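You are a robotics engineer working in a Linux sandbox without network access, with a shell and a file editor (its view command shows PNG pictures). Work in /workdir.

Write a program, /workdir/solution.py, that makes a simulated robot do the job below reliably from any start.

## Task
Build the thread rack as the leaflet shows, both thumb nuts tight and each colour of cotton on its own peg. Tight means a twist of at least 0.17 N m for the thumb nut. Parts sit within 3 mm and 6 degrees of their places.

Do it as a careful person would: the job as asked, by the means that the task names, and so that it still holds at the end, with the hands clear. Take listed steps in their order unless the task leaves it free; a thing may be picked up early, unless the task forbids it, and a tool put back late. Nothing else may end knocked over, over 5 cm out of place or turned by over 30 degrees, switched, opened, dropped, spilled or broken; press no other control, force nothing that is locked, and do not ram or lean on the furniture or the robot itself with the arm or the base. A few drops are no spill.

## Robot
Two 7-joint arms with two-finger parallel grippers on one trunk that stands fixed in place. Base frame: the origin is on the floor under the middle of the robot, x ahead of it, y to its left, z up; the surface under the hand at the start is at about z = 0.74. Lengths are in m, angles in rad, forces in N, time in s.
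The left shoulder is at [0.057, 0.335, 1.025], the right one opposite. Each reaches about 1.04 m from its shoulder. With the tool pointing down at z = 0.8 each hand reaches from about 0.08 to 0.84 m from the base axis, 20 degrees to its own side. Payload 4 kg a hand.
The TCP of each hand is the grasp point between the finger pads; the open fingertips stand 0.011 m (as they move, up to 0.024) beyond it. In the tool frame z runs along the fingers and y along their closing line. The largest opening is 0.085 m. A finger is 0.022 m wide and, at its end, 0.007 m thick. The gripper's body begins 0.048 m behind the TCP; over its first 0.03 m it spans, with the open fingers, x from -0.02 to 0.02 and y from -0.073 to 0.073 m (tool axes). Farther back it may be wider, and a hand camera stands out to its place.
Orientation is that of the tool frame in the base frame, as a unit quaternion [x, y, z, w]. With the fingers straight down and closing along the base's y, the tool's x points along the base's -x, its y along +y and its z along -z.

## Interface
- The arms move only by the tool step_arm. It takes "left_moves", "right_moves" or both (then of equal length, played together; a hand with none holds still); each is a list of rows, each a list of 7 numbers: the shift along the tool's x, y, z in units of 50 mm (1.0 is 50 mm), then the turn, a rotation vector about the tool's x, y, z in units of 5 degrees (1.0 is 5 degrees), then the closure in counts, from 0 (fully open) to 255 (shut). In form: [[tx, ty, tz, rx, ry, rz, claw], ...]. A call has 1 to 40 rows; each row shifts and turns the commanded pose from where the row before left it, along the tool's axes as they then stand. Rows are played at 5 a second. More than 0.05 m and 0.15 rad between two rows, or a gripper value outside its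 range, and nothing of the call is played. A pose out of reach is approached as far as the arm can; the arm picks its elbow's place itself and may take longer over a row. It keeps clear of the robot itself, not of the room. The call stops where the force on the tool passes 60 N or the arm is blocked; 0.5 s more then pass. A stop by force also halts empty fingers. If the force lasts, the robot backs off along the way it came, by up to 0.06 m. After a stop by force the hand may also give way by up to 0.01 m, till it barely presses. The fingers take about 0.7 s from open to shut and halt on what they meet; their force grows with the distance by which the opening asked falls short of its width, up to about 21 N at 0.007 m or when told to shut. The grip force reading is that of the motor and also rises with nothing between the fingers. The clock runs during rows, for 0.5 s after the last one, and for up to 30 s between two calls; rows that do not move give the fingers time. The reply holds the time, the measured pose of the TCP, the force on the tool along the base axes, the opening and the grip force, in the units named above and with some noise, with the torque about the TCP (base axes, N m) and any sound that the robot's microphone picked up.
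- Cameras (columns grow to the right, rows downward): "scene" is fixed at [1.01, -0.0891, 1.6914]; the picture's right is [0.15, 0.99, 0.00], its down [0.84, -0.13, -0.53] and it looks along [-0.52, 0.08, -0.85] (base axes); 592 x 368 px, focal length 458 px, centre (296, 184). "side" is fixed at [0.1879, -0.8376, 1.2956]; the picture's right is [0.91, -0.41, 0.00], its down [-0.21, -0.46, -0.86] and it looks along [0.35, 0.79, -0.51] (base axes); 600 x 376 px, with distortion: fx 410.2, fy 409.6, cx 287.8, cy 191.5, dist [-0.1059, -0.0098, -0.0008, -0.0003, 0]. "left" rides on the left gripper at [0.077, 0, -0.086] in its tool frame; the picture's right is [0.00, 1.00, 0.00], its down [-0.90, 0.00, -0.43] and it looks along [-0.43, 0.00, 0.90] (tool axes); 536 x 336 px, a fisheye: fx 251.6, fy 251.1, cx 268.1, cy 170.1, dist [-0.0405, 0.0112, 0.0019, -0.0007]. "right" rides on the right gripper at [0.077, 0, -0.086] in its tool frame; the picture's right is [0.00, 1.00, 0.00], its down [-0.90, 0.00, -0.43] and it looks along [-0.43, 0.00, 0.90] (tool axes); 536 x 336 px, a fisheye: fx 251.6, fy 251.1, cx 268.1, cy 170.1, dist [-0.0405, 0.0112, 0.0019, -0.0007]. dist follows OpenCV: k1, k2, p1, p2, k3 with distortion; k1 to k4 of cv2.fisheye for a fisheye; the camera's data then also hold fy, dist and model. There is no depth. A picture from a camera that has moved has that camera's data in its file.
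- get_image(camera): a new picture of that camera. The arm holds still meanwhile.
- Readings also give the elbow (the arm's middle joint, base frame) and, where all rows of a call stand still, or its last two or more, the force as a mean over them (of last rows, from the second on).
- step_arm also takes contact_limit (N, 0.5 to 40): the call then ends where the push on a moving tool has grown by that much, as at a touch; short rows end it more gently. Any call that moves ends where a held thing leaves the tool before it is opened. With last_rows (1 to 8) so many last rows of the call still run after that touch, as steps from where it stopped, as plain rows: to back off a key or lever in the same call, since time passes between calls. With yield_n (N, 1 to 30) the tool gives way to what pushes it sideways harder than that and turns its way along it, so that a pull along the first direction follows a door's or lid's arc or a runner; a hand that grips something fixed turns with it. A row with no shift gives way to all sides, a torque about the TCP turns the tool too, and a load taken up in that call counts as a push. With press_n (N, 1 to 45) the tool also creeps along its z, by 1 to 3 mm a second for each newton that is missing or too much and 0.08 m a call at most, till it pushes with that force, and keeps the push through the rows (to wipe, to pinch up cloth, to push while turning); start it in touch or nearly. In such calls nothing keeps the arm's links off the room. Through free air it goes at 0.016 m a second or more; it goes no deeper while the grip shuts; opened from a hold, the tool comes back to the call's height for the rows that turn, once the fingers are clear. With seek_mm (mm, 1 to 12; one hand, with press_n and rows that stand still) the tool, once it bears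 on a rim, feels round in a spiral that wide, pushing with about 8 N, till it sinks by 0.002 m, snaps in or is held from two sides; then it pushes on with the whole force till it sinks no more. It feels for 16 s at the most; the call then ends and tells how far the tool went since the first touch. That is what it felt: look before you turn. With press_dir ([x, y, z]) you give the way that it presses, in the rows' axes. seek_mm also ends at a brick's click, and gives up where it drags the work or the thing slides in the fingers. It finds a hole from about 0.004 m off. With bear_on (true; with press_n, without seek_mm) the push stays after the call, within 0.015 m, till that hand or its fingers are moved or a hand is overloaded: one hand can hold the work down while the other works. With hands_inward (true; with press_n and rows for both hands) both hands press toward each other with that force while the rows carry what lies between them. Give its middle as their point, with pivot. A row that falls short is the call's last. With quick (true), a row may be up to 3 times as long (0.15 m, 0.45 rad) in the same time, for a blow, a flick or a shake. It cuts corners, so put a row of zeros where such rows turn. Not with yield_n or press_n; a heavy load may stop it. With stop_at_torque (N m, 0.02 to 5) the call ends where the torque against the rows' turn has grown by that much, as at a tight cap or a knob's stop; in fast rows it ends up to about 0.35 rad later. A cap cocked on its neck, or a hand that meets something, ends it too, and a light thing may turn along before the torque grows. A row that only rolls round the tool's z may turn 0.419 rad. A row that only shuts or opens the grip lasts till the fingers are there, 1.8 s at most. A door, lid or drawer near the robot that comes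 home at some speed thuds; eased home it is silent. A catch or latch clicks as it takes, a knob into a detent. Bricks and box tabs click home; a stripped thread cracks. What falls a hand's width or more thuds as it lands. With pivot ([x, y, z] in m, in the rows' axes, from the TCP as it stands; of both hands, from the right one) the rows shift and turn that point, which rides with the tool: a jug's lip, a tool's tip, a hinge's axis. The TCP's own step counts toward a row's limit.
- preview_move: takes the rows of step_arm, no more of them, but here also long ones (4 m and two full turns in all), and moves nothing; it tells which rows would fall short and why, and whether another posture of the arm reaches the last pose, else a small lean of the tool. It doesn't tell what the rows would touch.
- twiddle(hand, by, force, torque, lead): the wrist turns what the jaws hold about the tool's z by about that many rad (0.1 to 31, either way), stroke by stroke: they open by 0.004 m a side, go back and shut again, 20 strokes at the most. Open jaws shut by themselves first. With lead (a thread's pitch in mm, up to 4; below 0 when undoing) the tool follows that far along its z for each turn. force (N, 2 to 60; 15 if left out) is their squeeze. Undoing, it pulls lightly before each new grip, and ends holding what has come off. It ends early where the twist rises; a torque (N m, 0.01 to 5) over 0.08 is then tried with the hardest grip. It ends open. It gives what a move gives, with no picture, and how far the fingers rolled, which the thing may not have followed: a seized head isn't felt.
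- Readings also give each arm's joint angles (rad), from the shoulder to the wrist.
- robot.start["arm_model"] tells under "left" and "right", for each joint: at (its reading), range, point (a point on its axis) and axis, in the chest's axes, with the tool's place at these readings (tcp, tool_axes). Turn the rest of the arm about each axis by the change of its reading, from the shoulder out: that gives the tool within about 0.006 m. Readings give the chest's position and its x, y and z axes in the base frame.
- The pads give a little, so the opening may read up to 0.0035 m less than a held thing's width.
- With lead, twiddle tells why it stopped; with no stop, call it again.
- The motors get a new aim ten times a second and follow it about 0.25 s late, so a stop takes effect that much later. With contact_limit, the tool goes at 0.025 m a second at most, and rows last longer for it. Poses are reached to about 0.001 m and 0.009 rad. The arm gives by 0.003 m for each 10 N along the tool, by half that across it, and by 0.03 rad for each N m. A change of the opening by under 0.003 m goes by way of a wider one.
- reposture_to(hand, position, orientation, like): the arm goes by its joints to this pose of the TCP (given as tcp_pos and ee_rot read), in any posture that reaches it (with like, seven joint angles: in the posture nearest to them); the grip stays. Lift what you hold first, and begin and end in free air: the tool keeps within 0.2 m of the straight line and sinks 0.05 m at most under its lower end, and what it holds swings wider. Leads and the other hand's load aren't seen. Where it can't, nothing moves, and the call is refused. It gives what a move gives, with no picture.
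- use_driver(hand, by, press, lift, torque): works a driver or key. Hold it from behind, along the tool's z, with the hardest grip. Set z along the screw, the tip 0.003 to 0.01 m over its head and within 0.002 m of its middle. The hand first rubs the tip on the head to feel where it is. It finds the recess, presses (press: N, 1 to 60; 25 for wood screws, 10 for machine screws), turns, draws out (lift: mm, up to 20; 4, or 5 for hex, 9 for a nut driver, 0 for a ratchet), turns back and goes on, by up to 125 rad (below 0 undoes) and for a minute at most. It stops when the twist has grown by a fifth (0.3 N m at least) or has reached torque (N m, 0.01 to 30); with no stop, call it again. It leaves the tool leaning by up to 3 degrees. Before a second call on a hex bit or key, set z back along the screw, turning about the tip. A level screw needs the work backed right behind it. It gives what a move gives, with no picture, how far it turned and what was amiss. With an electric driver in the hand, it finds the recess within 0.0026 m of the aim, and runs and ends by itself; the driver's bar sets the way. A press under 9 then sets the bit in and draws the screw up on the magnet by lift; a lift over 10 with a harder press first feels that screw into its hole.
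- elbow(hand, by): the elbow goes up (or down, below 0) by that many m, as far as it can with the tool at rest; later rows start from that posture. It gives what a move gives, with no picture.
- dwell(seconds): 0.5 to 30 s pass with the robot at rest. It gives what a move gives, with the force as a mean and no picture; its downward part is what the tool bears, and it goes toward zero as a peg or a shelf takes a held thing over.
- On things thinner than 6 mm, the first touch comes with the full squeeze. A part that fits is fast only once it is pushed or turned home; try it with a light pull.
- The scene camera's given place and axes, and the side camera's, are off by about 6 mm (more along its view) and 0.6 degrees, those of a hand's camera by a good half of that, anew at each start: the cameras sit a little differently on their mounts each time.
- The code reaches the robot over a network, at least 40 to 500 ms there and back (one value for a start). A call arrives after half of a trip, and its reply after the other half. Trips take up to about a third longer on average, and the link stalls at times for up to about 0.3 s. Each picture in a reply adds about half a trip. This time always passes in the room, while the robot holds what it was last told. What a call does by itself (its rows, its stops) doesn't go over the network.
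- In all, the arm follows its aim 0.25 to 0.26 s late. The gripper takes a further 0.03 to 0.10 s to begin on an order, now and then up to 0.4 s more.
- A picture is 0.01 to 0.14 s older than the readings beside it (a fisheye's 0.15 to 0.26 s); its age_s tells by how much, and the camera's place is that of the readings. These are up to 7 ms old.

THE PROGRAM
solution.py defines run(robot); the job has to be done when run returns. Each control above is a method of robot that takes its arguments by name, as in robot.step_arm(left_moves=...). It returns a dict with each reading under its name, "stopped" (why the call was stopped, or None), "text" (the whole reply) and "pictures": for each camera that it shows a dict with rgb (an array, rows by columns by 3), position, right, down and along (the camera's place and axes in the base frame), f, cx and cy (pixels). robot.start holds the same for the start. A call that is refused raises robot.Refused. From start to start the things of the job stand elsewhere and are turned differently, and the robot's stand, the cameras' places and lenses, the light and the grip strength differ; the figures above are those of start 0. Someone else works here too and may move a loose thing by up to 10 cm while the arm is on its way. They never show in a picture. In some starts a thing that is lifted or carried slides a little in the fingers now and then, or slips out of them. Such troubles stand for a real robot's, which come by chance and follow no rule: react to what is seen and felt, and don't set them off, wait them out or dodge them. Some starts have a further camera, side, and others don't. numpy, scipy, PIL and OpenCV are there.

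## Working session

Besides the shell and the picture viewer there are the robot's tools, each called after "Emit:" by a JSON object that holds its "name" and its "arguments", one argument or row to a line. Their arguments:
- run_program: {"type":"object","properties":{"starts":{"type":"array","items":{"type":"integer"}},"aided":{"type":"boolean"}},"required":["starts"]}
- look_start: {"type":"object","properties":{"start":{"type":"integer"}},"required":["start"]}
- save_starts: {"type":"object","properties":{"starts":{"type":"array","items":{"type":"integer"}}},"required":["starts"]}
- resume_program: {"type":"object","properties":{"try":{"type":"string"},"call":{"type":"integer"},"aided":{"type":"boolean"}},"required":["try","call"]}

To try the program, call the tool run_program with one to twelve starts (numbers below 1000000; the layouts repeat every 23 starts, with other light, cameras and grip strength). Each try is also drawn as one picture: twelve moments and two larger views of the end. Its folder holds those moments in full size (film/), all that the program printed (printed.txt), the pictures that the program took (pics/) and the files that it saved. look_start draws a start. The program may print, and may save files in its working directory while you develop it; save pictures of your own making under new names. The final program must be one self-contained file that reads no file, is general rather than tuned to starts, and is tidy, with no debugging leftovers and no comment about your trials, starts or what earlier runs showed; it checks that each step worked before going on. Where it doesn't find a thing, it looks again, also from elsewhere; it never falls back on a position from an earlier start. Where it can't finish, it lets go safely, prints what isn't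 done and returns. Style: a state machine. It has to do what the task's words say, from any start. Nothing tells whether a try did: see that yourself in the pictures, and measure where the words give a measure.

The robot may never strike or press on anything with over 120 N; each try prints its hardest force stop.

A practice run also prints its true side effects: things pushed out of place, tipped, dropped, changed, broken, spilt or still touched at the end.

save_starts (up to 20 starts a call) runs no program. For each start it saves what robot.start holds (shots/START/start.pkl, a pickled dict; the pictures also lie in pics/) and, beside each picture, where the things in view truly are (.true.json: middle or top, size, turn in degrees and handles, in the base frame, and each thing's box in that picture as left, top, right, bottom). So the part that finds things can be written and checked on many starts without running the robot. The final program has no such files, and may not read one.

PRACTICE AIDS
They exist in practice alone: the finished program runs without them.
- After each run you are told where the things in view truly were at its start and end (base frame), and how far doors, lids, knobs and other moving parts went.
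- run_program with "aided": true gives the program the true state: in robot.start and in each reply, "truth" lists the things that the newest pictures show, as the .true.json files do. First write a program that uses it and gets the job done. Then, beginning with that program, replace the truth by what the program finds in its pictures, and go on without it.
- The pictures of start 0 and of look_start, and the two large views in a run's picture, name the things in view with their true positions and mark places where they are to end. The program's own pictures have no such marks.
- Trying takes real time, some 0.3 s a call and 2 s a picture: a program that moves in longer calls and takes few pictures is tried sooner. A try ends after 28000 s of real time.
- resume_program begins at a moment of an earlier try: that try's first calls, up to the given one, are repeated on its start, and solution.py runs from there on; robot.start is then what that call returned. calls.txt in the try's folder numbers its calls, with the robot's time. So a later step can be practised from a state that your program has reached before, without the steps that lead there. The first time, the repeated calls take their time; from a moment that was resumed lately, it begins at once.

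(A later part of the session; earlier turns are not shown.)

```bash
cd /workdir && cat build.py dev/logwrap.py dev/logs.py dev/sm.py dev/ed.py dev/vt.py dev/pl.py; ls runs/018_start2
```

```text
import sys,glob,re,pickle
# build.py [test file] [--log] [--nosol] [--resume=RUN:CALL:STATE] : concatenates src into solution.py
args=[a for a in sys.argv[1:] if not a.startswith('--')]
full=''.join(open(f).read() for f in sorted(glob.glob('/workdir/src/*.py')))
wrap=open('/workdir/dev/logwrap.py').read()
open('/workdir/dev/sol.py','w').write(full+wrap)
src=full if '--log' in sys.argv else ''.join(l for l in full.splitlines(True) if not l.rstrip().endswith('# DBG'))
for a in args: src+='\n'+open(a).read()
opt=dict(a[2:].split('=',1) for a in sys.argv if a.startswith('--') and '=' in a)
if '--log' in sys.argv: src+=wrap+'\nCAP,REAL,SKIP=%s,%s,%r\n'%(opt.get('cap',2600),opt.get('real',4500),[k for k in opt.get('skip','').split(',') if k])+('PATIENCE=%s\n'%opt['patience'] if 'patience' in opt else '')
for a in sys.argv:
    if a.startswith('--resume='):
        run,call,state=a[9:].split(':'); f=open(glob.glob(f'/workdir/runs/{run}*/states.pkl')[0],'rb')
        while True:
            c,s,n,b=pickle.load(f)
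            if c==int(call) and s==state: break
        src+=f'\nRESUME={(s,b)!r}\n'
if '--nosol' not in sys.argv: open('/workdir/solution.py','w').write(src.rstrip('\n')+'\n')
compile(src,'solution.py','exec')


def snapshot(job, state):
    import pickle, io
    class P(pickle.Pickler):
        def persistent_id(self, o):
            if isinstance(o, Shape): return ('shape', o.name)
            if o is job.rig.robot: return ('robot', '')
            if isinstance(o, View): return ('view', '')
    b = io.BytesIO(); reply = job.rig.reply
    job.rig.reply = {k: v for k, v in reply.items() if k not in ('pictures', 'truth')}
    P(b).dump(job); job.rig.reply = reply
    with open('states.pkl', 'ab') as f: pickle.dump((CLOCK[1], state.__name__, job.step and job.step.name, b.getvalue()), f)
    import time
    note('==', state.__name__, job.step and job.step.name, 'cpu %.0f' % time.process_time())
Job.snapshot = snapshot


def restore(blob, robot):
    import pickle, io
    shapes = {s.name: s for s in globals().values() if isinstance(s, Shape)}
    class U(pickle.Unpickler):
        def persistent_load(self, pid): return shapes[pid[1]] if pid[0] == 'shape' else robot if pid[0] == 'robot' else None
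        def find_class(self, module, name):
            return globals()[name] if name in globals() and isinstance(globals()[name], type) and not module.startswith(('numpy', 'scipy')) else super().find_class(module, name)
    job = U(io.BytesIO(blob)).load(); job.views = []; job.rack.views = []
    return job


_run = run
def run(robot):
    import pickle, time, sys, types
    if __name__ not in sys.modules or getattr(sys.modules[__name__], 'Job', None) is not Job:
        m = types.ModuleType(__name__); m.__dict__.update(globals()); sys.modules[__name__] = m
    began = time.time()
    class Cap(BaseException): pass
    class Spy:
        Refused = robot.Refused
        start = robot.start
        def __getattr__(self, name):
            def call(**kw):
                t = time.time(); CLOCK[1] += 1
                if CLOCK[0] > CAP or t - began > REAL: raise Cap()
                try:
                    r = getattr(robot, name)(**kw)
                except robot.Refused as e:
                    pickle.dump((name, kw, {'refused': str(e)}, 0), f); f.flush()
                    raise
                CLOCK[0] = r.get('time_s', CLOCK[0]); CLOCK[2] += name == 'get_image'
                pickle.dump((name, kw, r, time.time() - t), f); f.flush()
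                return r
            return call
    with open('log.pkl', 'wb') as f:
        pickle.dump(('start', {}, robot.start, 0), f)
        try:
            if 'RESUME' in globals():
                job = restore(RESUME[1], Spy()); job.rig.reply = {**job.rig.reply, **robot.start}
                job.run(getattr(job, RESUME[0]))
            else:
                job = Job(Spy()); job.rack.steps = [s for s in job.rack.steps if not any(k in s.name for k in SKIP)]; job.run()
        except Cap:
            print('CAP', CLOCK)
        note('real', time.time() - began, 'began', time.strftime('%H:%M:%S', time.gmtime(began)))
import pickle,glob
def log(run):
    p=glob.glob(f'/workdir/runs/{run}*/log.pkl')[0]; out=[]
    with open(p,'rb') as f:
        while True:
            try: out.append(pickle.load(f))
            except EOFError: return out
def views_of(run,cams=None):
    import sol
    cams=cams or {'left':sol.Camera(),'right':sol.Camera()}; V=[]; last=None
    for name,kw,r,dt in log(run):
        if name=='get_image':
            h=kw['camera']
            if h in cams: V.append(sol.View(r['pictures'][h],cams[h],last[h+'_opening'])); V[-1].hand=h; V[-1].truth=r.get('truth')
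        elif 'time_s' in r: last=r
    return cams,V
def states(run):
    out=[]
    with open(glob.glob(f'/workdir/runs/{run}*/states.pkl')[0],'rb') as f:
        while True:
            try: out.append(pickle.load(f))
            except EOFError: return out
def job_at(run,call,robot=None):
    """the job as it was at the last state change at or before this call"""
    import sol
    return sol.restore([s for s in states(run) if s[0]<=call][-1][3],robot)
def view_at(L,job,call):
    import sol
    n,kw,r,_=L[call]; h=kw['camera']; last=[x[2] for x in L[:call] if h+'_opening' in x[2]][-1]
    return sol.View(r['pictures'][h],[x for x in job.rig.hands if x.name==h][0].camera,last[h+'_opening'])
import sys,glob,re,collections
for d in sorted(glob.glob('/workdir/runs/%s*'%sys.argv[1])):
    L=open(d+'/notes.txt').read().split('\n'); P=collections.OrderedDict(); 
    for l in L:
        m=re.search(r'== (\w+) (.*) cpu',l)
        if m:
            e=P.setdefault(m[2],dict(t=float(l.split()[0]),p=0,s=0,h=0)); e['s']+=m[1]=='stop_over'
        if 'PECK' in l: e['p']+=1
        if 'HOME' in l: e['h']+=1
    print(d.split('/')[-1],' '.join('%s@%d:%d%s%s'%(k.replace(' reel','').replace(' thumb','').replace(' ','_'),e['t'],e['p'],'s'*e['s'],'h'*(e['h']-1)) for k,e in P.items()), [l for l in L if 'cpu' in l][-1].split()[-1]+'cpu')
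def sub(f,a,b,n=1):
    f='/workdir/src/'+[x for x in __import__('os').listdir('/workdir/src') if x.startswith(f)][0]
    s=open(f).read(); assert s.count(a)>=1,(f,a); open(f,'w').write(s.replace(a,b) if n==0 else s.replace(a,b,n))
def between(f,a,b,new):
    """replaces from the start of a up to (not including) b"""
    f='/workdir/src/'+[x for x in __import__('os').listdir('/workdir/src') if x.startswith(f)][0]
    s=open(f).read(); i=s.index(a); j=len(s) if b is None else s.index(b,i+1); open(f,'w').write(s[:i]+new+s[j:])
import sys,glob,json,time; sys.path.insert(0,'/workdir/dev'); sys.path.insert(0,'/workdir')
from sol import *
import sol
from cam import load
from truth import things as true_things
np.set_printoptions(precision=4,suppress=True,linewidth=200)
def from_truth(t):
    n=t['name']; sh=BASE if 'base' in n else SIDE if 'side' in n else BAR if 'bar' in n else REEL
    p=level_frame([*t['centre'][:2],t['foot_top_z'][0]],np.radians(t['yaw']))
    return Thing(sh,p,colour=n.split()[0] if sh is REEL else '')
def desc(t): return '%-12s c %s yaw %7.2f tilt %6.2f low %.4f score %.2f'%(t,t.centre,np.degrees(yaw_of(t.pose)),np.degrees(tilt_of(t.pose)),apply(t.pose,t.shape.corners)[:,2].min(),t.score)
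def draw(view,things,s=3,others=None,crop=None,gain=1.3,mask=False):
    im=np.clip(view.rgb[...,::-1]*float(gain),0,255).astype(np.uint8)
    if mask: im[view.free==0]=im[view.free==0]//2+np.uint8([60,0,0])
    im=cv2.resize(im,None,fx=s,fy=s,interpolation=cv2.INTER_CUBIC)
    for t in things:
        for tr in traces_of(t,[view],things if others is None else others,2):
            for p,q in zip((tr.pixels+0.5)*s-0.5,np.max(tr.strength*np.exp(-.5*(tr.offsets/.8)**2),axis=1)):
                cv2.circle(im,(int(p[0]*16),int(p[1]*16)),int(16*max(1,s/3)),(0,255,0) if q>0.4 else (0,0,255),-1,cv2.LINE_AA,4)
    if crop is not None:
        c,r=crop; uv=(view.project(np.array(c))+0.5)*s; r=int(r*s); im=cv2.getRectSubPix(im,(2*r,2*r),tuple(float(x) for x in uv))
    return im
def grid(ims,cols,out='/workdir/v/a.png'):
    ims=list(ims)
    while len(ims)%cols: ims.append(np.zeros_like(ims[0]))
    cv2.imwrite(out,np.vstack([np.hstack(ims[i:i+cols]) for i in range(0,len(ims),cols)]))
def edge_report(pairs,others,minn=8):
    from collections import defaultdict
    D=defaultdict(list)
    for t,views in pairs:
      for tr in traces_of(t,views,others,4):
        loc=apply(inverse(t.pose),tr.points)/MM; pull=tr.pull@t.pose[:3,:3]*MM
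        k=np.argmax(tr.strength*np.exp(-.5*(tr.offsets/2.5)**2),1); i=np.arange(len(k)); off=tr.offsets[i,k]; st=tr.strength[i,k]
        E=t.shape.edges
        for p,g,o,s in zip(loc,pull,off,st):
            j=np.argmin(np.linalg.norm(E[:,:3]/MM-p,axis=1))
            if s<0.4 or np.linalg.norm(E[j,:3]/MM-p)>0.01: continue
            ax=np.argmax(np.abs(E[j,3:6]))
            if abs(E[j,3+ax])<0.9999: continue
            D[tuple('*' if a==ax else round(float(p[a]),1) for a in range(3))].append((*g,o))
    for key in sorted(D,key=str):
        A=np.array(D[key])
        if len(A)<minn: continue
        w=np.ones(len(A))
        for it in range(8):
            x=np.linalg.solve((A[:,:3].T*w)@A[:,:3]+np.eye(3)*0.3,(A[:,:3].T*w)@A[:,3]); r=A[:,3]-A[:,:3]@x; w=1/(1+(r/0.5)**2)
        print(key,len(A),x.round(2),round(float(np.median(abs(r))),2))
SHAPES={s.name:s for s in (SLOTTED,PINS,BASE,BOARD,LEAFLET,SIDE,RAIL,BAR,REEL,NUT)}
def cached(s):
    import pickle
    c,V,F=pickle.load(open(f'/workdir/dev/cache/{s}.pkl','rb')); return c,V,[Thing(SHAPES[n],p) for n,p in F]
def ortho(V,pose,xs,ys,pitch=0.001,power=12):
    a=np.arange(*xs,pitch); b=np.arange(*ys,pitch)[::-1]; A,B=np.meshgrid(a,b); P=apply(pose,np.dstack([A,B,0*A])); tot=0; W=0
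    for v in V:
        uv=v.project(P); e=v.pose[:3,3]; d=np.linalg.norm(P-e,axis=-1); w=(np.abs((e-pose[:3,3])@pose[:3,2])/d*0.3/d)**power*v.sample(uv,v.free)
        tot=tot+w[...,None]*v.sample(uv); W=W+w
    return np.clip(1.25*tot/(W[...,None]+1e-30),0,255).astype(np.uint8)[...,::-1].copy()
def cached_all(s):
    import pickle
    c,V,_=cached(s); K=[Thing(SHAPES[n],p) for n,p in pickle.load(open(f'/workdir/dev/cache/{s}_all.pkl','rb'))]; tt=true_things(s)
    for t in K:
        if t.shape is REEL:
            x=min(tt,key=lambda x:np.linalg.norm(np.array(x['centre'])-t.centre)); t.colour=x['name'].split()[0] if np.linalg.norm(np.array(x['centre'])-t.centre)<.01 else 'none'
    return c,V,K
def round_report(pairs,minn=10):
    from collections import defaultdict
    D=defaultdict(list)
    for t,views,others in pairs:
      sh=t.shape; rods=[(s.pose[0,3]/MM,s.pose[1,3]/MM) for s in sh.solids if s.round]+([(-100,0),(100,0)] if sh in (RAIL,BAR) else [])
      for tr in traces_of(t,views,others,3):
        loc=apply(inverse(t.pose),tr.points)/MM; pull=tr.pull@t.pose[:3,:3]*MM
        k=np.argmax(tr.strength*np.exp(-.5*(tr.offsets/1.5)**2),1); i=np.arange(len(k)); off=tr.offsets[i,k]; st=tr.strength[i,k]
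        for p,g,o,s in zip(loc,pull,off,st):
            c=min(rods,key=lambda c:np.hypot(p[0]-c[0],p[1]-c[1])); d=np.r_[p[:2]-c,0]; r=np.linalg.norm(d)
            if s<0.5 or r>(14 if sh.turns==24 else 4): continue
            rim=np.linalg.norm(sh.edges[:,:3]/MM-p,axis=1).min()<0.01
            D[(round(c[0],1),round(c[1],1),round(2*r,1),round(p[2],1) if rim else -1)].append((2*0.5*g@d/r,g[0],g[1],g[2],o))
    for key in sorted(D):
        A=np.array(D[key])
        if len(A)<minn: continue
        w=np.ones(len(A))
        for it in range(8):
            x=np.linalg.solve((A[:,:4].T*w)@A[:,:4]+np.eye(4)*0.3,(A[:,:4].T*w)@A[:,4]); r=A[:,4]-A[:,:4]@x; w=1/(1+(r/0.5)**2)
        print('  ',tuple(map(float,key)),len(A),'d_dia %.2f dx %.2f dy %.2f dz %.2f'%(2*x[0],*x[1:]),round(float(np.median(abs(r))),2))
# offline planning through all steps: pl.py 4 5 (cached layouts) or 017_start3 (survey snapshot of a run)
from q16 import *
from logs import *
sol.note=lambda *a:None
def rig_of(s):
    if s.isdigit(): return setup(int(s))
    n=int(s.split('start')[1])%23; rig=fake_rig(n); job=sol.restore([x for x in states(s) if x[1]=='choose'][0][3],None)
    for h in rig.hands: h.reposture(h.berth)
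    rig.things,rig.area,rig.ground=job.rig.things,job.rig.area,job.rig.ground
    for t in rig.things: t.placed=False
    return rig
def plan_all(s,only=None,quiet=5):
    rig=rig_of(s); S=leaflet_steps(); S[0].part=rig.all(BASE)[0]; out=[]; T0=time.time()
    for st in S[1:]:
        things=[t for t in rig.all(st.shape) if not t.placed and t.colour==st.colour]
        for k in range(4 if not only or any(o in st.name for o in only) else 0):
            t0=time.time(); m=plan(rig,things,st.goal)
            if m is None: out.append(st.name+' NONE'); break
            if m.cost>quiet or m.stop is not None or k: out.append('%s %s %.1f p%.0f j%.0f%s%s'%(st.name.replace(' reel',''),m.hand.name[0],m.cost,np.degrees(np.pi-tilt_of(m.grasp)),m.jaws[1]/MM,' (%.0fs)'%(time.time()-t0) if time.time()-t0>2 else '','' if m.stop is None else ' via%s t%.0f'%(m.stop[:3,3].round(2),np.degrees(tilt_of(m.stop)))))
            if m.stop is None: m.thing.pose=st.goal; m.thing.placed=True; st.part=m.thing; break
            m.thing.pose=m.stop
        if st.part is None:
            st.part=things[0] if things else Thing(st.shape,st.goal); st.part.pose=st.goal; st.part.placed=True
        if st.shape is NUT:
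            k=cheapest(x for h in rig.hands for x in strokes_of(h,st)); out.append('stroke '+('NONE' if k is None else '%s %.0fdeg p%.0f c%.0f'%(k.hand.name[0],np.degrees(np.ptp(k.angles)),np.degrees(np.pi-tilt_of(k.grip)),k.cost)))
    print(s,'%.0fs'%(time.time()-T0),' | '.join(out),flush=True)
if __name__=='__main__':
    only=[a[2:] for a in sys.argv[1:] if a.startswith('--')]
    for s in sys.argv[1:]:
        if not s.startswith('--'): plan_all(s,only)
calls.txt
film
film.png
log.pkl
notes.txt
pics
printed.txt
solution.py
states.pkl
```

```bash
cd /workdir && python3 dev/sm.py 018; df -h /workdir | tail -1; awk '/== start_screwing left/{p=1} p' runs/018_start2/notes.txt | grep -v "confirm base\|refit .* side" | cut -c1-170 | awk '/turned 0.15 None/{n++; if(n%6) next} {print}' | head -90
```

```text
018_start10 base@0:0 left_side@198:2 right_side@260:2 bottom_rail@299:2 middle_rail@356:2 top_rail@391:2hhh tie_bar@440:2 left_nut@503:0 41cpu
018_start11 base@0:0 left_side@201:2s right_side@289:2s bottom_rail@369:2 middle_rail@426:2 top_rail@457:0 45cpu
018_start13 base@0:0 left_side@159:3 right_side@213:2s bottom_rail@276:2 middle_rail@321:2 top_rail@349:2 tie_bar@382:2 left_nut@435:2 right_nut@598:1 87cpu
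018_start14 base@0:0 left_side@194:2 right_side@249:2 bottom_rail@289:2 middle_rail@350:2hhh top_rail@402:2 tie_bar@439:24 44cpu
018_start15 base@0:0 left_side@200:2 right_side@252:2 bottom_rail@294:2 middle_rail@358:2 top_rail@393:2 tie_bar@429:9h left_nut@525:1 right_nut@671:3 79cpu
018_start16 base@0:0 left_side@176:2 right_side@230:0 105cpu
018_start2 base@0:0 left_side@207:2 right_side@260:2 bottom_rail@304:2 middle_rail@372:2 top_rail@409:2 tie_bar@449:2 left_nut@515:1 right_nut@698:1 76cpu
018_start20 base@0:0 left_side@165:2 right_side@209:2 bottom_rail@240:2 middle_rail@292:2 top_rail@331:2 tie_bar@360:2 left_nut@405:1 right_nut@559:2 49cpu
018_start22 base@0:0 left_side@166:2 right_side@216:0 60cpu
018_start4 base@0:0 left_side@172:5h right_side@214:2s bottom_rail@277:2 middle_rail@388:2 top_rail@417:2 tie_bar@448:2 left_nut@504:0 46cpu
018_start5 base@0:0 left_side@185:2 right_side@235:2 bottom_rail@269:2 middle_rail@318:2 top_rail@350:2 tie_bar@383:2 left_nut@505:1 right_nut@675:1s 56cpu
018_start9 base@0:0 left_side@175:4 right_side@238:0 116cpu
/dev/vda        252G  5.9G   76G   8% /
 546.1 c278 p116 == start_screwing left thumb nut cpu 34
 546.1 c278 p116 stroke left 5.17 [300.  45.] pitch 0.00 [ 0.   0.  30.2]
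 556.3 c281 p117 down None [-0.8  0.5  0.9 -0.  -0.1 -0.1] [0.5 0.1 0.7]
 556.3 c281 p117 == run_down left thumb nut cpu 35
 566.9 c284 p118   refit left thumb nut 0.54 42 [ 0.   0.   0.1 -0.  -0.5 -0. ] off [ 0.3 -0.4  6.5]
 578.3 c287 p119   refit left thumb nut 0.56 42 [ 0.5 -0.1 -0.8  0.  -0.1 -0. ] off [ 0.7 -0.6  5.7]
 589.8 c290 p120   refit left thumb nut 0.57 42 [ 0.2 -0.  -0.4  0.1 -0.1 -0. ] off [ 1.  -0.6  5.3]
 601.1 c293 p121   refit left thumb nut 0.57 42 [ 0.4 -0.  -0.7  0.2  0.  -0. ] off [ 1.3 -0.6  4.5]
 612.4 c296 p122   refit left thumb nut 0.53 42 [ 0.3 -0.  -0.8  0.1  0.1  0. ] off [ 1.7 -0.7  3.8]
 618.4 c297 p122 turned 0.15 None 24.10 [ 0.5 -0.8 -0.4] [-7.  1. -3.] 254.86 None
 623.9 c299 p123   refit left thumb nut 0.57 42 [ 0.3 -0.  -0.6  0.1 -0.  -0. ] off [ 1.9 -0.7  3.2]
 635.2 c302 p124   refit left thumb nut 0.56 42 [ 0.2 -0.1 -0.6 -0.1  0.2  0. ] off [ 2.2 -0.8  2.5]
 646.5 c305 p125   refit left thumb nut 0.56 42 [ 0.3 -0.1 -0.7  0.1  0.1 -0. ] off [ 2.5 -0.8  1.8]
 658.5 c308 p126   refit left thumb nut 0.59 42 [ 0.2 -0.1 -0.6 -0.1  0.2  0. ] off [ 2.7 -0.9  1.2]
 672.1 c311 p127   refit left thumb nut 0.57 42 [ 0.  -0.  -0.1 -0.1 -0.   0. ] off [ 2.8 -0.9  1.1]
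 687.3 c314 p128   refit left thumb nut 0.59 42 [ 0.1 -0.  -0.2 -0.1  0.   0. ] off [ 2.9 -1.   0.9]
 687.3 c314 p128 == tighten left thumb nut cpu 36
 690.6 c315 p128 turned 0.27 stopped in row 5 (left hand): the torque grew by the amount asked; the commanded pose is n 24.10 [-0.8 -0.2  0.2] [ 1.  1. -6.] 11.39 None
 694.7 c317 p128 turned 0.27 stopped in row 6 (left hand): the torque grew by the amount asked; the commanded pose is n 23.80 [ 0.4 -0.1  0.4] [  1.   2. -20.] 12.79 None
 694.7 c317 p128 == leave_nut left thumb nut cpu 36
 698.6 c319 p128 == choose left thumb nut cpu 36
 698.6 c319 p128 == plan right thumb nut cpu 36
 698.6 c319 p128 plan right thumb nut left 5.31 pitch 27.72 grip [ 6.8 -1.8 31.2] from [463.1 409.1 763.1] stop None
 698.6 c319 p128 == pick right thumb nut cpu 37
 704.6 c321 p129 confirm thumb nut 0.47 31 [-0.7  0.2  0.   0.   0.   1.8]
 708.0 c322 p129 down None [ 0.8  0.8 -0.4  0.1  0.  -0.3] [-0.4 -0.2 -0.3]
 709.8 c323 p129 shut 24.40 [0.4 0.3 0. ]
 712.3 c325 p130 hold thumb nut firm 0.33 23 [ 0.7 -0.1  0.3  0.   0.  -0. ] SLID 0.44 23 [-3.3 -0.1  3.5  0.  -0.   0. ]
 712.3 c325 p130 == unload right thumb nut cpu 37
 716.2 c327 p131 hold thumb nut firm 0.50 23 [-0. -0. -0.  0. -0.  0.] loose 0.50 23 [-0.2 -0.   0.2  0.  -0.   0. ]
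 721.2 c328 p131 lower None [-0.2 -0.2 -4.6  0.  -0.1  0.1] [ 0.8 -0.3 -0.5] [ 2.  0. -2.]
 724.9 c331 p132 confirm thumb nut 0.41 31 [ 1.  -1.4 -0.   0.   0.  -0. ]
 724.9 c331 p132 == choose right thumb nut cpu 39
 724.9 c331 p132 == plan right thumb nut cpu 39
 724.9 c331 p132 plan right thumb nut left 4.88 pitch 30.00 grip [ 5.8 -1.6 29.5] from [475.7 376.8 764.6] stop None
 724.9 c331 p132 == pick right thumb nut cpu 39
 727.3 c333 p133 confirm thumb nut 0.48 31 [-0.7 -1.4  0.  -0.   0.   0. ]
 730.9 c334 p133 down None [ 0.1  0.2 -0.1  0.1 -0.1 -0.1] [ 0.2 -0.2  0. ]
 732.4 c335 p133 shut 24.10 [ 0.1  0.1 -0. ]
 735.0 c337 p134 hold thumb nut firm 0.50 23 [ 0.  -0.1  0.   0.   0.   0. ] loose 0.54 23 [ 1.2 -0.1 -1.6  0.   0.   0. ]
 735.0 c337 p134 == place right thumb nut cpu 39
 739.6 c339 p135 hold thumb nut firm 0.39 23 [-0.1 -0.1 -0.   0.  -0.   0. ] loose 0.40 23 [ 0.7 -0.1 -1.1  0.  -0.   0. ]
 742.6 c341 p136 hold thumb nut firm 0.33 23 [ 0.  -0.1  0.   0.  -0.   0. ] loose 0.36 23 [-0.6 -0.   0.6 -0.  -0.  -0. ]
 748.7 c344 p137 hold thumb nut firm 0.34 23 [ 0.  0.  0.  0. -0.  0.] loose 0.36 22 [-2.9  0.7  3.6 -0.1 -0.  -0. ]
 748.7 c344 p137 PECK right thumb nut 0 [0. 0.] -> [-1.  -0.8  6.5] free [ 1.5  2.4 -0.1]
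 748.7 c344 p137 == check right thumb nut cpu 40
 753.3 c347 p138   refit right thumb nut 0.48 32 [-1.2 -0.3 -0.6  0.1 -0.2 -0. ] off [-1.2 -0.3  5.4]
 753.3 c347 p138   astray 0.53 [-2.1 -0.   1.7]
 753.3 c347 p138 == choose right thumb nut cpu 40
 753.3 c347 p138 == start_screwing right thumb nut cpu 40
 753.3 c347 p138 stroke left 12.71 [195. 120.] pitch 30.00 [ 4.6  0.  26.9]
 760.2 c350 p139 down None [-0.8 -0.2 -1.1 -0.3 -0.2  0.1] [-1.   0.4 -0.1]
 760.2 c350 p139 == run_down right thumb nut cpu 40
 763.5 c351 p139 turned 0.15 None 24.70 [1.9 3.  1.3] [ 5. -1.  2.] 75.24 None
 787.8 c359 p140   refit right thumb nut 0.43 30 [-0.1  0.   0.6 -0.2  0.3 -0. ] off [-1.2 -0.3  6. ]
 805.9 c364 p140 turned 0.15 None 24.10 [-2.7  2.3 -0.1] [3. 1. 1.] 74.84 None
 816.4 c368 p141   refit right thumb nut 0.42 31 [-0.1  0.1  0.8 -0.1  0.2 -0. ] off [-1.3 -0.2  6.8]
 844.8 c377 p142   refit right thumb nut 0.34 30 [ 0.  -0.2 -1.4 -0.3  0.2 -0. ] off [-1.3 -0.5  5.4]
 848.9 c378 p142 turned 0.15 None 24.10 [-0.3  0.8  0.6] [ 1.  3. -1.] 75.12 None
 873.6 c386 p143   refit right thumb nut 0.38 30 [-0.  -0.  -0.5 -0.1  0.3 -0. ] off [-1.3 -0.5  4.9]
 891.6 c391 p143 turned 0.15 None 25.00 [-0.8  1.3 -0.3] [-2.  7.  0.] 74.95 None
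 902.0 c395 p144   refit right thumb nut 0.42 31 [-0.  -0.2 -1.  -0.   0.1  0. ] off [-1.3 -0.7  3.9]
 930.3 c404 p145   refit right thumb nut 0.40 30 [ 0.2 -0.1 -0.7 -0.1  0.3 -0. ] off [-1.1 -0.8  3.2]
 934.4 c405 p145 turned 0.15 None 24.70 [-0.1  0.5 -0.8] [-6.  7.  3.] 75.01 None
 958.6 c413 p146   refit right thumb nut 0.42 29 [-0.  -0.  -0.3 -0.   0.2 -0. ] off [-1.2 -0.8  3. ]
 976.9 c418 p146 turned 0.15 None 24.00 [-1.3 -0.1  0.7] [ 0.  3. -4.] 75.16 None
 987.4 c422 p147   refit right thumb nut 0.37 30 [-0.  -0.  -0.7  0.  -0.1 -0. ] off [-1.2 -0.8  2.3]
1016.0 c431 p148   refit right thumb nut 0.45 29 [ 0.  -0.   0.  -0.1  0.   0. ] off [-1.2 -0.8  2.3]
1020.2 c432 p148 turned 0.15 None 24.30 [ 0.1 -2.1  0. ] [-5.  3. -6.] 75.01 None
1045.0 c440 p149   refit right thumb nut 0.43 30 [ 0.1 -0.1 -0.4 -0.1  0.4 -0. ] off [-1.1 -0.9  2. ]
1045.0 c440 p149 == tighten right thumb nut cpu 42
1049.8 c441 p149 turned 0.25 stopped in row 10 (left hand): the torque grew by the amount asked; the commanded pose is  24.10 [ 0.1 -0.6  1.4] [  3.  -4. -19.] 31.58 None
1054.4 c443 p149 turned 0.25 stopped in row 4 (left hand): the torque grew by the amount asked; the commanded pose is n 24.00 [-0.1  0.8  0.1] [  3.   0. -18.] 3.68 None
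1054.4 c443 p149 == leave_nut right thumb nut cpu 42
1058.1 c445 p149 == choose right thumb nut cpu 42
1058.1 c445 p149 == inspect right thumb nut cpu 42
1077.2 c457 p155   astray 0.51 [ 0.6 -1.   1.8  1.2 -1.1  0.2]
1077.2 c457 p155   astray 0.64 [ 0.7 -0.8  0.6  1.7 -0.8  0. ]
1077.2 c457 p155   refit bottom rail 0.85 671 [ 0.6  0.2 -0.3 -0.2  0.  -0.1] off [-0.4  0.4  0.2 -0.4  0.2 -0.1]
1077.2 c457 p155   astray 0.85 [-0.4  0.4 -0.1 -0.4  0.1 -0.5]
1077.2 c457 p155   refit middle rail 0.77 763 [-0.2  0.1 -0.1  0.7  0.   0.1] off [-0.4  0.7  0.6 -0.4  0.9  0.4]
1077.2 c457 p155   astray 0.77 [-0.4  0.9  0.6 -0.4  1.1  0.2]
1077.2 c457 p155   refit top rail 0.87 864 [-0.4  0.2  0.1 -0.2  0.  -0.1] off [-0.1 -0.4  0.8 -0.1 -0.7  0.5]
1077.2 c457 p155   astray 0.87 [-0.1 -0.5  1.  -0.1 -0.7  0.5]
1077.2 c457 p155   refit tie bar 0.69 421 [ 0.9 -0.8  0.6 -0.5  0.1  0.1] off [ 0.4 -1.   1.   0.4 -1.3  0.8]
1077.2 c457 p155   astray 0.70 [ 0.4 -1.2  1.3  0.4 -1.3  0.8]
1077.2 c457 p155   refit left thumb nut 0.61 118 [-0.4  0.7 -0.9  0.9  0.7 -0. ] off [ 2.5 -0.2 -0. ]
1077.2 c457 p155   astray 0.62 [ 2.3 -0.  -0. ]
1077.2 c457 p155   refit right thumb nut 0.62 208 [ 0.6  0.7 -1.6  1.7 -0.6  0. ] off [-0.5 -0.3  0.4]
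1077.2 c457 p155   astray 0.63 [-0.3  0.   0.4]
```

```bash
cd /workdir && for s in 2 5 13 15 20; do echo "-- $s"; grep -h "turned 0.2\|== tighten\|turned 0.15 stop\|stroke " runs/018_start$s/notes.txt | sed 's/(left hand): the torque grew by the amount asked; the commanded pose is n\?//; s/(right hand): the torque grew by the amount asked; the commanded pose is *//' | cut -c1-120 | head -24; done; grep -h "torque grew" runs/018_start2/calls.txt | head -2
```

```text
-- 2
 546.1 c278 p116 stroke left 5.17 [300.  45.] pitch 0.00 [ 0.   0.  30.2]
 687.3 c314 p128 == tighten left thumb nut cpu 36
 690.6 c315 p128 turned 0.27 stopped in row 5  24.10 [-0.8 -0.2  0.2] [ 1.  1. -6.] 11.39 None
 694.7 c317 p128 turned 0.27 stopped in row 6  23.80 [ 0.4 -0.1  0.4] [  1.   2. -20.] 12.79 None
 753.3 c347 p138 stroke left 12.71 [195. 120.] pitch 30.00 [ 4.6  0.  26.9]
1045.0 c440 p149 == tighten right thumb nut cpu 42
1049.8 c441 p149 turned 0.25 stopped in row 10  24.10 [ 0.1 -0.6  1.4] [  3.  -4. -19.] 31.58 None
1054.4 c443 p149 turned 0.25 stopped in row 4  24.00 [-0.1  0.8  0.1] [  3.   0. -18.] 3.68 None
-- 5
 531.7 c328 p137 stroke left 5.23 [300.  45.] pitch 0.00 [ 0.   0.  30.2]
 666.8 c365 p149 == tighten left thumb nut cpu 42
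 669.0 c366 p149 turned 0.27 stopped in row 4  24.10 [-0.6  0.2  0.6] [  4.   3. -13.] 5.72 None
 672.3 c368 p149 turned 0.27 stopped in row 5  24.40 [ 0.8 -0.1 -0.2] [ 1. -1. -4.] 7.78 None
 735.5 c399 p159 stroke left 13.00 [195. 120.] pitch 30.00 [ 4.6  0.  26.9]
1042.2 c503 p171 stroke left 13.02 [195. 120.] pitch 30.00 [ 4.6  0.  26.9]
1295.8 c587 p181 == tighten right thumb nut cpu 54
1297.7 c588 p181 turned 0.24 stopped in row 4  23.90 [-0.6  0.9  0.7] [  8.   2. -10.] 2.98 None
1300.9 c590 p181 turned 0.24 stopped in row 4  24.10 [0.1 0.7 0.9] [-7.  3. -6.] 2.69 None
-- 13
 462.9 c301 p122 stroke left 5.19 [285.  30.] pitch 0.00 [ 0.   0.  30.2]
 587.4 c337 p134 == tighten left thumb nut cpu 38
 590.8 c338 p134 turned 0.27 stopped in row 8  24.40 [-0.4  0.1 -0.2] [ 1.  4. -8.] 24.19 None
 595.5 c340 p134 turned 0.27 stopped in row 10  24.30 [ 0.8  0.3 -0.9] [ 1. -3. -1.] 25.73 None
-- 15
 555.7 c303 p124 stroke left 5.12 [300.  30.] pitch 0.00 [ 0.   0.  30.2]
 659.9 c331 p133 turned 0.15 stopped in row 3  24.30 [ 0.2  1.3 -0.3] [ -1.  -3. -10.] 3.56 None
 661.5 c333 p134 == tighten left thumb nut cpu 37
 664.4 c334 p134 turned 0.27 stopped in row 4  24.00 [-0.3  0.6  0.1] [ -5.   6. -13.] 7.47 None
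 668.2 c336 p134 turned 0.27 stopped in row 4  24.00 [-0.5  1.7 -0.6] [ 4.  3. -9.] 7.88 None
 713.7 c361 p142 stroke left 11.67 [210. 105.] pitch 30.00 [ 4.6  0.  26.9]
 896.1 c411 p149 turned 0.15 stopped in row 11  24.20 [ 0.1 -0.5  0.8] [-13.   8.   0.] 68.24 None
 904.5 c414 p150 turned 0.15 stopped in row 13  24.50 [-1.4 -1.1  0. ] [ 3. -3.  2.] 73.64 None
 912.3 c417 p151 turned 0.15 stopped in row 9  24.50 [-2.8 -0.2  0.9] [-5.  9.  0.] 44.14 None
 920.0 c420 p152 turned 0.15 stopped in row 13  24.80 [ 0.9 -0.4 -0.7] [-5.  4.  7.] 76.11 None
 926.1 c423 p153 turned 0.15 stopped in row 4  24.10 [-0.4 -0.5  0.3] [0. 2. 0.] 12.26 None
 931.9 c426 p154 turned 0.15 stopped in row 8  24.40 [0.  0.9 0.7] [-11.   6.   5.] 42.18 None
 938.9 c429 p155 turned 0.15 stopped in row 9  24.70 [-0.3  0.4 -0.7] [ 5. -4. -3.] 47.42 None
 944.3 c432 p156 turned 0.15 stopped in row 6  24.80 [ 1.7 -1.6 -0.2] [-6.  2. -1.] 22.70 None
 950.1 c435 p157 turned 0.15 stopped in row 9  24.40 [-0.4  0.5  0. ] [-8.  7. -1.] 45.45 None
 957.7 c438 p158 turned 0.15 stopped in row 13  24.60 [ 0.1 -0.8  0.1] [-11.   1.  -3.] 76.95 None
 976.0 c443 p159 turned 0.15 stopped in row 9  24.30 [ 0.  -1.5 -0.8] [-10.   5.   1.] 47.91 None
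 983.5 c446 p160 turned 0.15 stopped in row 9  24.40 [-1.1  0.   0.1] [-1.  0. -3.] 46.88 None
 991.1 c449 p161 turned 0.15 stopped in row 13  24.30 [ 0.1 -0.1  0. ] [-5.  9.  5.] 77.37 None
 998.6 c452 p162 turned 0.15 stopped in row 10  25.10 [0.5 0.5 0.1] [-14.   8.  -2.] 53.31 None
1006.1 c455 p163 turned 0.15 stopped in row 9  24.30 [ 0.7 -0.3 -0.6] [-5.  0. -1.] 47.95 None
1013.1 c458 p164 turned 0.15 stopped in row 9  24.50 [-0.8 -0.4  0.2] [-6.  2.  0.] 46.60 None
1019.1 c461 p165 turned 0.15 stopped in row 5  24.90 [ 0.8 -0.9  0.9] [ 0.  2. -4.] 24.85 None
1026.1 c464 p166 turned 0.15 stopped in row 9  24.40 [ 1.5 -1.6 -0.3] [ 0. -4.  0.] 47.08 None
-- 20
 428.9 c277 p116 stroke left 5.11 [300.  45.] pitch 0.00 [ 0.   0.  30.2]
 551.3 c313 p128 == tighten left thumb nut cpu 37
 553.3 c314 p128 turned 0.27 stopped in row 4  24.40 [-0.3 -0.8  0.6] [-1.  0. -7.] 7.28 None
 556.3 c316 p128 turned 0.27 stopped in row 5  24.00 [-1.5 -0.1  0.2] [  3.   0. -11.] 7.95 None
 587.6 c338 p135 stroke left 14.73 [165. 105.] pitch 30.00 [ 4.6  0.  26.9]
 891.7 c464 p149 stroke left 14.70 [165. 105.] pitch 30.00 [ 4.6  0.  26.9]
1209.3 c592 p163 stroke left 14.61 [165. 105.] pitch 30.00 [ 4.6  0.  26.9]
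1531.2 c720 p177 stroke left 14.60 [165. 105.] pitch 30.00 [ 4.6  0.  26.9]
```

```bash
cd /workdir && for s in 5 15 20; do echo "-- $s"; awk '/== place right thumb/{p=1} p' runs/018_start$s/notes.txt | grep  "PECK\|refit right thumb\|== start_scr\|astray\|down " | sed 's/refit right thumb nut//' | awk '{ if ($0 ~ /off/ ) {sub(/.*off/,""); printf "%s",$0} else print "\n" $0 }' | grep -v '^$' | cut -c1-420 | head -16; done
```

```text
-- 5
 731.9 c396 p158 PECK right thumb nut 0 [0. 0.] -> [ 0.4 -0.5  6.4] free [-3.6 -1.2  1.4]
 [ 0.5 -1.2  4.7]
 735.5 c399 p159   astray 0.52 [ 0.4 -1.5  5.1]
 735.5 c399 p159 == start_screwing right thumb nut cpu 50
 742.2 c402 p160 down None [-0.2  0.8 -0.6 -0.   0.1 -0.1] [ 0.3 -0.2  0.9]
 742.2 c402 p160 == run_down right thumb nut cpu 50
 [ 0.4 -1.1  6. ] [ 0.4 -1.1  6.4] [ 0.4 -1.   6.6] [ 0.3 -1.1  6.4] [ 0.4 -1.2  5.3] [ 0.5 -1.3  5. ] [ 0.5 -1.3  4.5] [ 1.2 -1.4  3.2] [ 1.2 -1.4  2.7] [ 1.2 -1.4  3.2] [ 1.2 -1.5  2.5]
1042.2 c503 p171 == start_screwing right thumb nut cpu 52
1046.5 c506 p172 down None [0.1 0.1 0.6 0.2 0.2 0. ] [ 0.4  0.4 -0.4]
1046.5 c506 p172 == run_down right thumb nut cpu 53
 [ 1.2 -1.5  2.8] [ 1.2 -1.4  2.9] [ 1.2 -1.5  2.7] [ 1.2 -1.3  2.9] [ 1.1 -1.5  2.4] [ 1.2 -1.4  2.8] [ 1.2 -1.4  2.5] [ 1.2 -1.4  2.4] [ 1.2 -1.6  1.2]
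1320.8 c604 p187   astray 0.52 [-0.1  0.2  0.5  0.5  0.2 -0.4]
1320.8 c604 p187   astray 0.56 [-0.   0.2  0.7  1.6  0.2  0.7]
1320.8 c604 p187   astray 0.83 [0.2 0.9 0.5 0.2 0.6 0.1]
1320.8 c604 p187   astray 0.77 [0.3 1.1 0.6 0.3 0.8 0.3]
1320.8 c604 p187   astray 0.83 [ 0.5 -0.5  0.4  0.5  0.5  0.3]
-- 15
 698.8 c352 p139 PECK right thumb nut 0 [0. 0.] -> [ 1.2 -0.4 12.6] stop [-0.6  0.2  1.2]
 703.8 c355 p140 PECK right thumb nut 0 [-0.2  0. ] -> [ 0.5 -0.5 12.1] stop [-1.   0.4  1.1]
 709.4 c358 p141 PECK right thumb nut 0 [-0.5  0.2] -> [-0.6 -0.1  7.5] free [0.  0.1 2.1]
 [ 2.  -0.4  5.8]
 713.7 c361 p142   astray 0.45 [ 2.2 -0.5  5.9]
 713.7 c361 p142 == start_screwing right thumb nut cpu 39
 721.0 c364 p143 down None [-0.7 -0.   0.6 -0.1 -0.3  0.1] [ 0.  -1.   0.5]
 721.0 c364 p143 == run_down right thumb nut cpu 39
 [ 1.9 -0.2  7.4] [ 1.9 -0.1  7.3] [ 2.  -0.4  6.2] [ 1.9 -0.5  5.9] [ 1.8 -0.6  5.5] [ 1.8 -0.8  4. ] [ 1.8 -0.9  3.6] [ 1.8 -1.   3.4] [ 1.7 -0.9  3.8] [ 1.7 -1.   3.5] [ 1.7 -0.9  3.7] [ 1.7 -0.9  3.9] [ 1.7 -0.9  3.8] [ 1.7 -0.8  3.9] [ 1.7 -0.8  3.6] [ 1.6 -0.8  4. ] [ 1.6 -0.8  3.8] [ 1.6 -0.8  3.8] [ 1.6 -0.7  3.7] [ 1.6 -0.7  3.8] [ 1.6 -0.7  3.6] [ 1.6 -0.6  3.7] [ 1.6 -0.5  4. ] [ 1.6 -0.6  3.7] [ 1.6 -0.5 
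1047.2 c473 p168 == start_screwing right thumb nut cpu 43
1052.7 c476 p169 down None [-1.1  0.5 -0.3  0.1 -0.1 -0. ] [0.  0.  0.6]
1052.7 c476 p169 == run_down right thumb nut cpu 44
 [ 1.4 -0.7  2.6] [ 1.3 -0.8  2.1] [ 1.4 -0.7  2.8] [ 1.4 -0.7  2.7] [ 1.2 -0.9  2.2] [ 1.3 -0.7  2.8] [ 1.2 -0.9  2.2] [ 1.2 -0.8  2.7] [ 1.2 -0.8  2.9] [ 1.3 -0.7  2.9] [ 1.3 -0.7  2.9] [ 1.2 -0.7  2.8] [ 1.2 -0.8  2.3] [ 1.2 -0.7  2.6] [ 1.2 -0.7  2.6] [ 1.2 -0.7  2.6] [ 1.2 -0.8  2.3] [ 1.1 -0.8  1.8]
1193.1 c553 p193   astray 0.61 [ 2.6  0.7  0.9  2.5  0.7 -1.8]
1193.1 c553 p193   astray 0.70 [ 2.8  0.9 -0.1  3.5  0.9  0.5]
1193.1 c553 p193   astray 0.82 [-1.3 -0.9  0.4 -1.3 -0.3  0.2]
-- 20
 579.7 c332 p133 PECK right thumb nut 0 [0. 0.] -> [-1.2  0.8 11.9] stop [0.2 0.4 0.8]
 584.4 c335 p134 PECK right thumb nut 0 [0.2 0. ] -> [-0.2  0.1  6.6] free [-0.2 -0.5  1.6]
 [-0.2 -0.4  6.8]
 587.6 c338 p135   astray 0.51 [-0.3 -0.6  7.2]
 587.6 c338 p135 == start_screwing right thumb nut cpu 38
 592.2 c341 p136 down None [-0.3  0.   1.  -0.4 -0.   0.1] [ 0.1 -0.7 -0.1]
 592.2 c341 p136 == run_down right thumb nut cpu 38
 [-0.2 -0.4  7.7] [-0.4 -0.5  6.7] [-0.6 -0.5  5.6] [-0.7 -0.6  5.6] [-0.8 -0.6  5.4] [-0.9 -0.6  4.8] [-1.  -0.6  4. ] [-1.2 -0.6  3.3] [-1.3 -0.6  2.9] [-1.5 -0.7  1.7] [-1.3 -0.6  2.6] [-1.3 -0.6  2.6] [-1.3 -0.6  2.5]
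 891.7 c464 p149 == start_screwing right thumb nut cpu 41
 895.3 c467 p150 down None [ 0.1  0.8 -0.2  0.2  0.1  0.2] [ 0.4 -0.4  0. ]
 895.3 c467 p150 == run_down right thumb nut cpu 41
 [-1.3 -0.6  2.1] [-1.3 -0.6  2.5] [-1.3 -0.6  2.4] [-1.3 -0.6  2.2] [-1.3 -0.6  2.3] [-1.4 -0.6  1.7] [-1.3 -0.6  2.2] [-1.3 -0.6  1.9] [-1.2 -0.6  2.8] [-1.2 -0.6  2.5] [-1.2 -0.6  2.4] [-1.1 -0.6  2.5] [-1.2 -0.6  2.3]
1209.3 c592 p163 == start_screwing right thumb nut cpu 43
1213.1 c595 p164 down None [-0.5  0.3 -0.2 -0.1 -0.1 -0.1] [ 0.3  0.1 -0.3]
1213.1 c595 p164 == run_down right thumb nut cpu 44
 [-1.  -0.6  3.3] [-1.1 -0.6  3.1] [-1.2 -0.6  2.6] [-1.2 -0.6  2.5] [-1.2 -0.6  2.5] [-1.2 -0.6  2.2] [-1.2 -0.6  2.3] [-1.1 -0.6  2.9] [-1.2 -0.6  2.5] [-1.2 -0.6  2.9] [-1.4 -0.6  1.8] [-1.3 -0.6  2.7] [-1.3 -0.6  3. ]
```

```bash
cd /workdir && for s in 4 10; do echo "-- $s"; awk '/== plan left thumb/{p=1} p' runs/018_start$s/notes.txt | cut -c1-170 | head -14; done; echo; echo "-- 11"; awk '/== plan top rail/{p=1} p' runs/018_start11/notes.txt | cut -c1-170 | head -8; tail -12 runs/018_start11/calls.txt | cut -c1-200
```

```text
-- 4
 504.5 c335 p128 == plan left thumb nut cpu 34
 504.5 c335 p128 plan left thumb nut left 4.33 pitch 15.00 grip [ 4.5  1.2 29.6] from [794.2  79.7 748.7] stop None
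 504.5 c335 p128 == pick left thumb nut cpu 38
 504.5 c335 p128 == choose left thumb nut cpu 38
 504.5 c335 p128 == plan left thumb nut cpu 38
 504.5 c335 p128 plan left thumb nut left 4.33 pitch 15.00 grip [ 4.5  1.2 29.6] from [794.2  79.7 748.7] stop None
 504.5 c335 p128 == pick left thumb nut cpu 40
 504.5 c335 p128 == choose left thumb nut cpu 40
 504.5 c335 p128 == plan left thumb nut cpu 40
 504.5 c335 p128 plan left thumb nut left 4.33 pitch 15.00 grip [ 4.5  1.2 29.6] from [794.2  79.7 748.7] stop None
 504.5 c335 p128 == pick left thumb nut cpu 43
 504.5 c335 p128 == choose left thumb nut cpu 43
 504.5 c335 p128 == plan left thumb nut cpu 43
 504.5 c335 p128 plan left thumb nut left 4.33 pitch 15.00 grip [ 4.5  1.2 29.6] from [794.2  79.7 748.7] stop None
-- 10
 503.4 c267 p113 == plan left thumb nut cpu 38
 503.4 c267 p113 plan left thumb nut right 3.02 pitch 0.00 grip [ 0.   0.  30.2] from [ 663.7 -433.4  748.7] stop None
 503.4 c267 p113 == pick left thumb nut cpu 39
 503.4 c267 p113 == choose left thumb nut cpu 39
 503.4 c267 p113 == plan left thumb nut cpu 39
 503.4 c267 p113 plan left thumb nut right 3.02 pitch 0.00 grip [ 0.   0.  30.2] from [ 663.7 -433.4  748.7] stop None
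 503.4 c267 p113 == pick left thumb nut cpu 40
 503.4 c267 p113 == choose left thumb nut cpu 40
 503.4 c267 p113 == plan left thumb nut cpu 40
 503.4 c267 p113 plan left thumb nut right 3.02 pitch 0.00 grip [ 0.   0.  30.2] from [ 663.7 -433.4  748.7] stop None
 503.4 c267 p113 == pick left thumb nut cpu 41
 503.4 c267 p113 == choose left thumb nut cpu 41
 503.4 c267 p113 == plan left thumb nut cpu 41
 503.4 c267 p113 plan left thumb nut right 3.02 pitch 0.00 grip [ 0.   0.  30.2] from [ 663.7 -433.4  748.7] stop None

-- 11
 457.9 c263 p106 == plan top rail cpu 44
 457.9 c263 p106 plan top rail right 7.44 pitch 30.00 grip [-22.  -10.4  42.9] from [ 860.  -214.9  775. ] stop None
 457.9 c263 p106 == pick top rail cpu 44
 463.3 c267 p106 == choose top rail cpu 44
 463.3 c267 p106 == plan top rail cpu 44
 463.3 c267 p106 plan top rail right 7.44 pitch 30.00 grip [-22.  -10.4  42.9] from [ 860.  -214.9  775. ] stop None
 463.3 c267 p106 == pick top rail cpu 44
 467.0 c271 p106 == choose top rail cpu 44
271 467.0 s elbow
272 467.9 s step_arm
273 468.9 s elbow
274 469.7 s step_arm
275 470.7 s elbow
276 471.7 s step_arm
277 472.6 s elbow
278 473.4 s step_arm
279 474.4 s elbow
280 479.9 s step_arm
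281 482.4 s elbow
282 483.4 s step_arm
```

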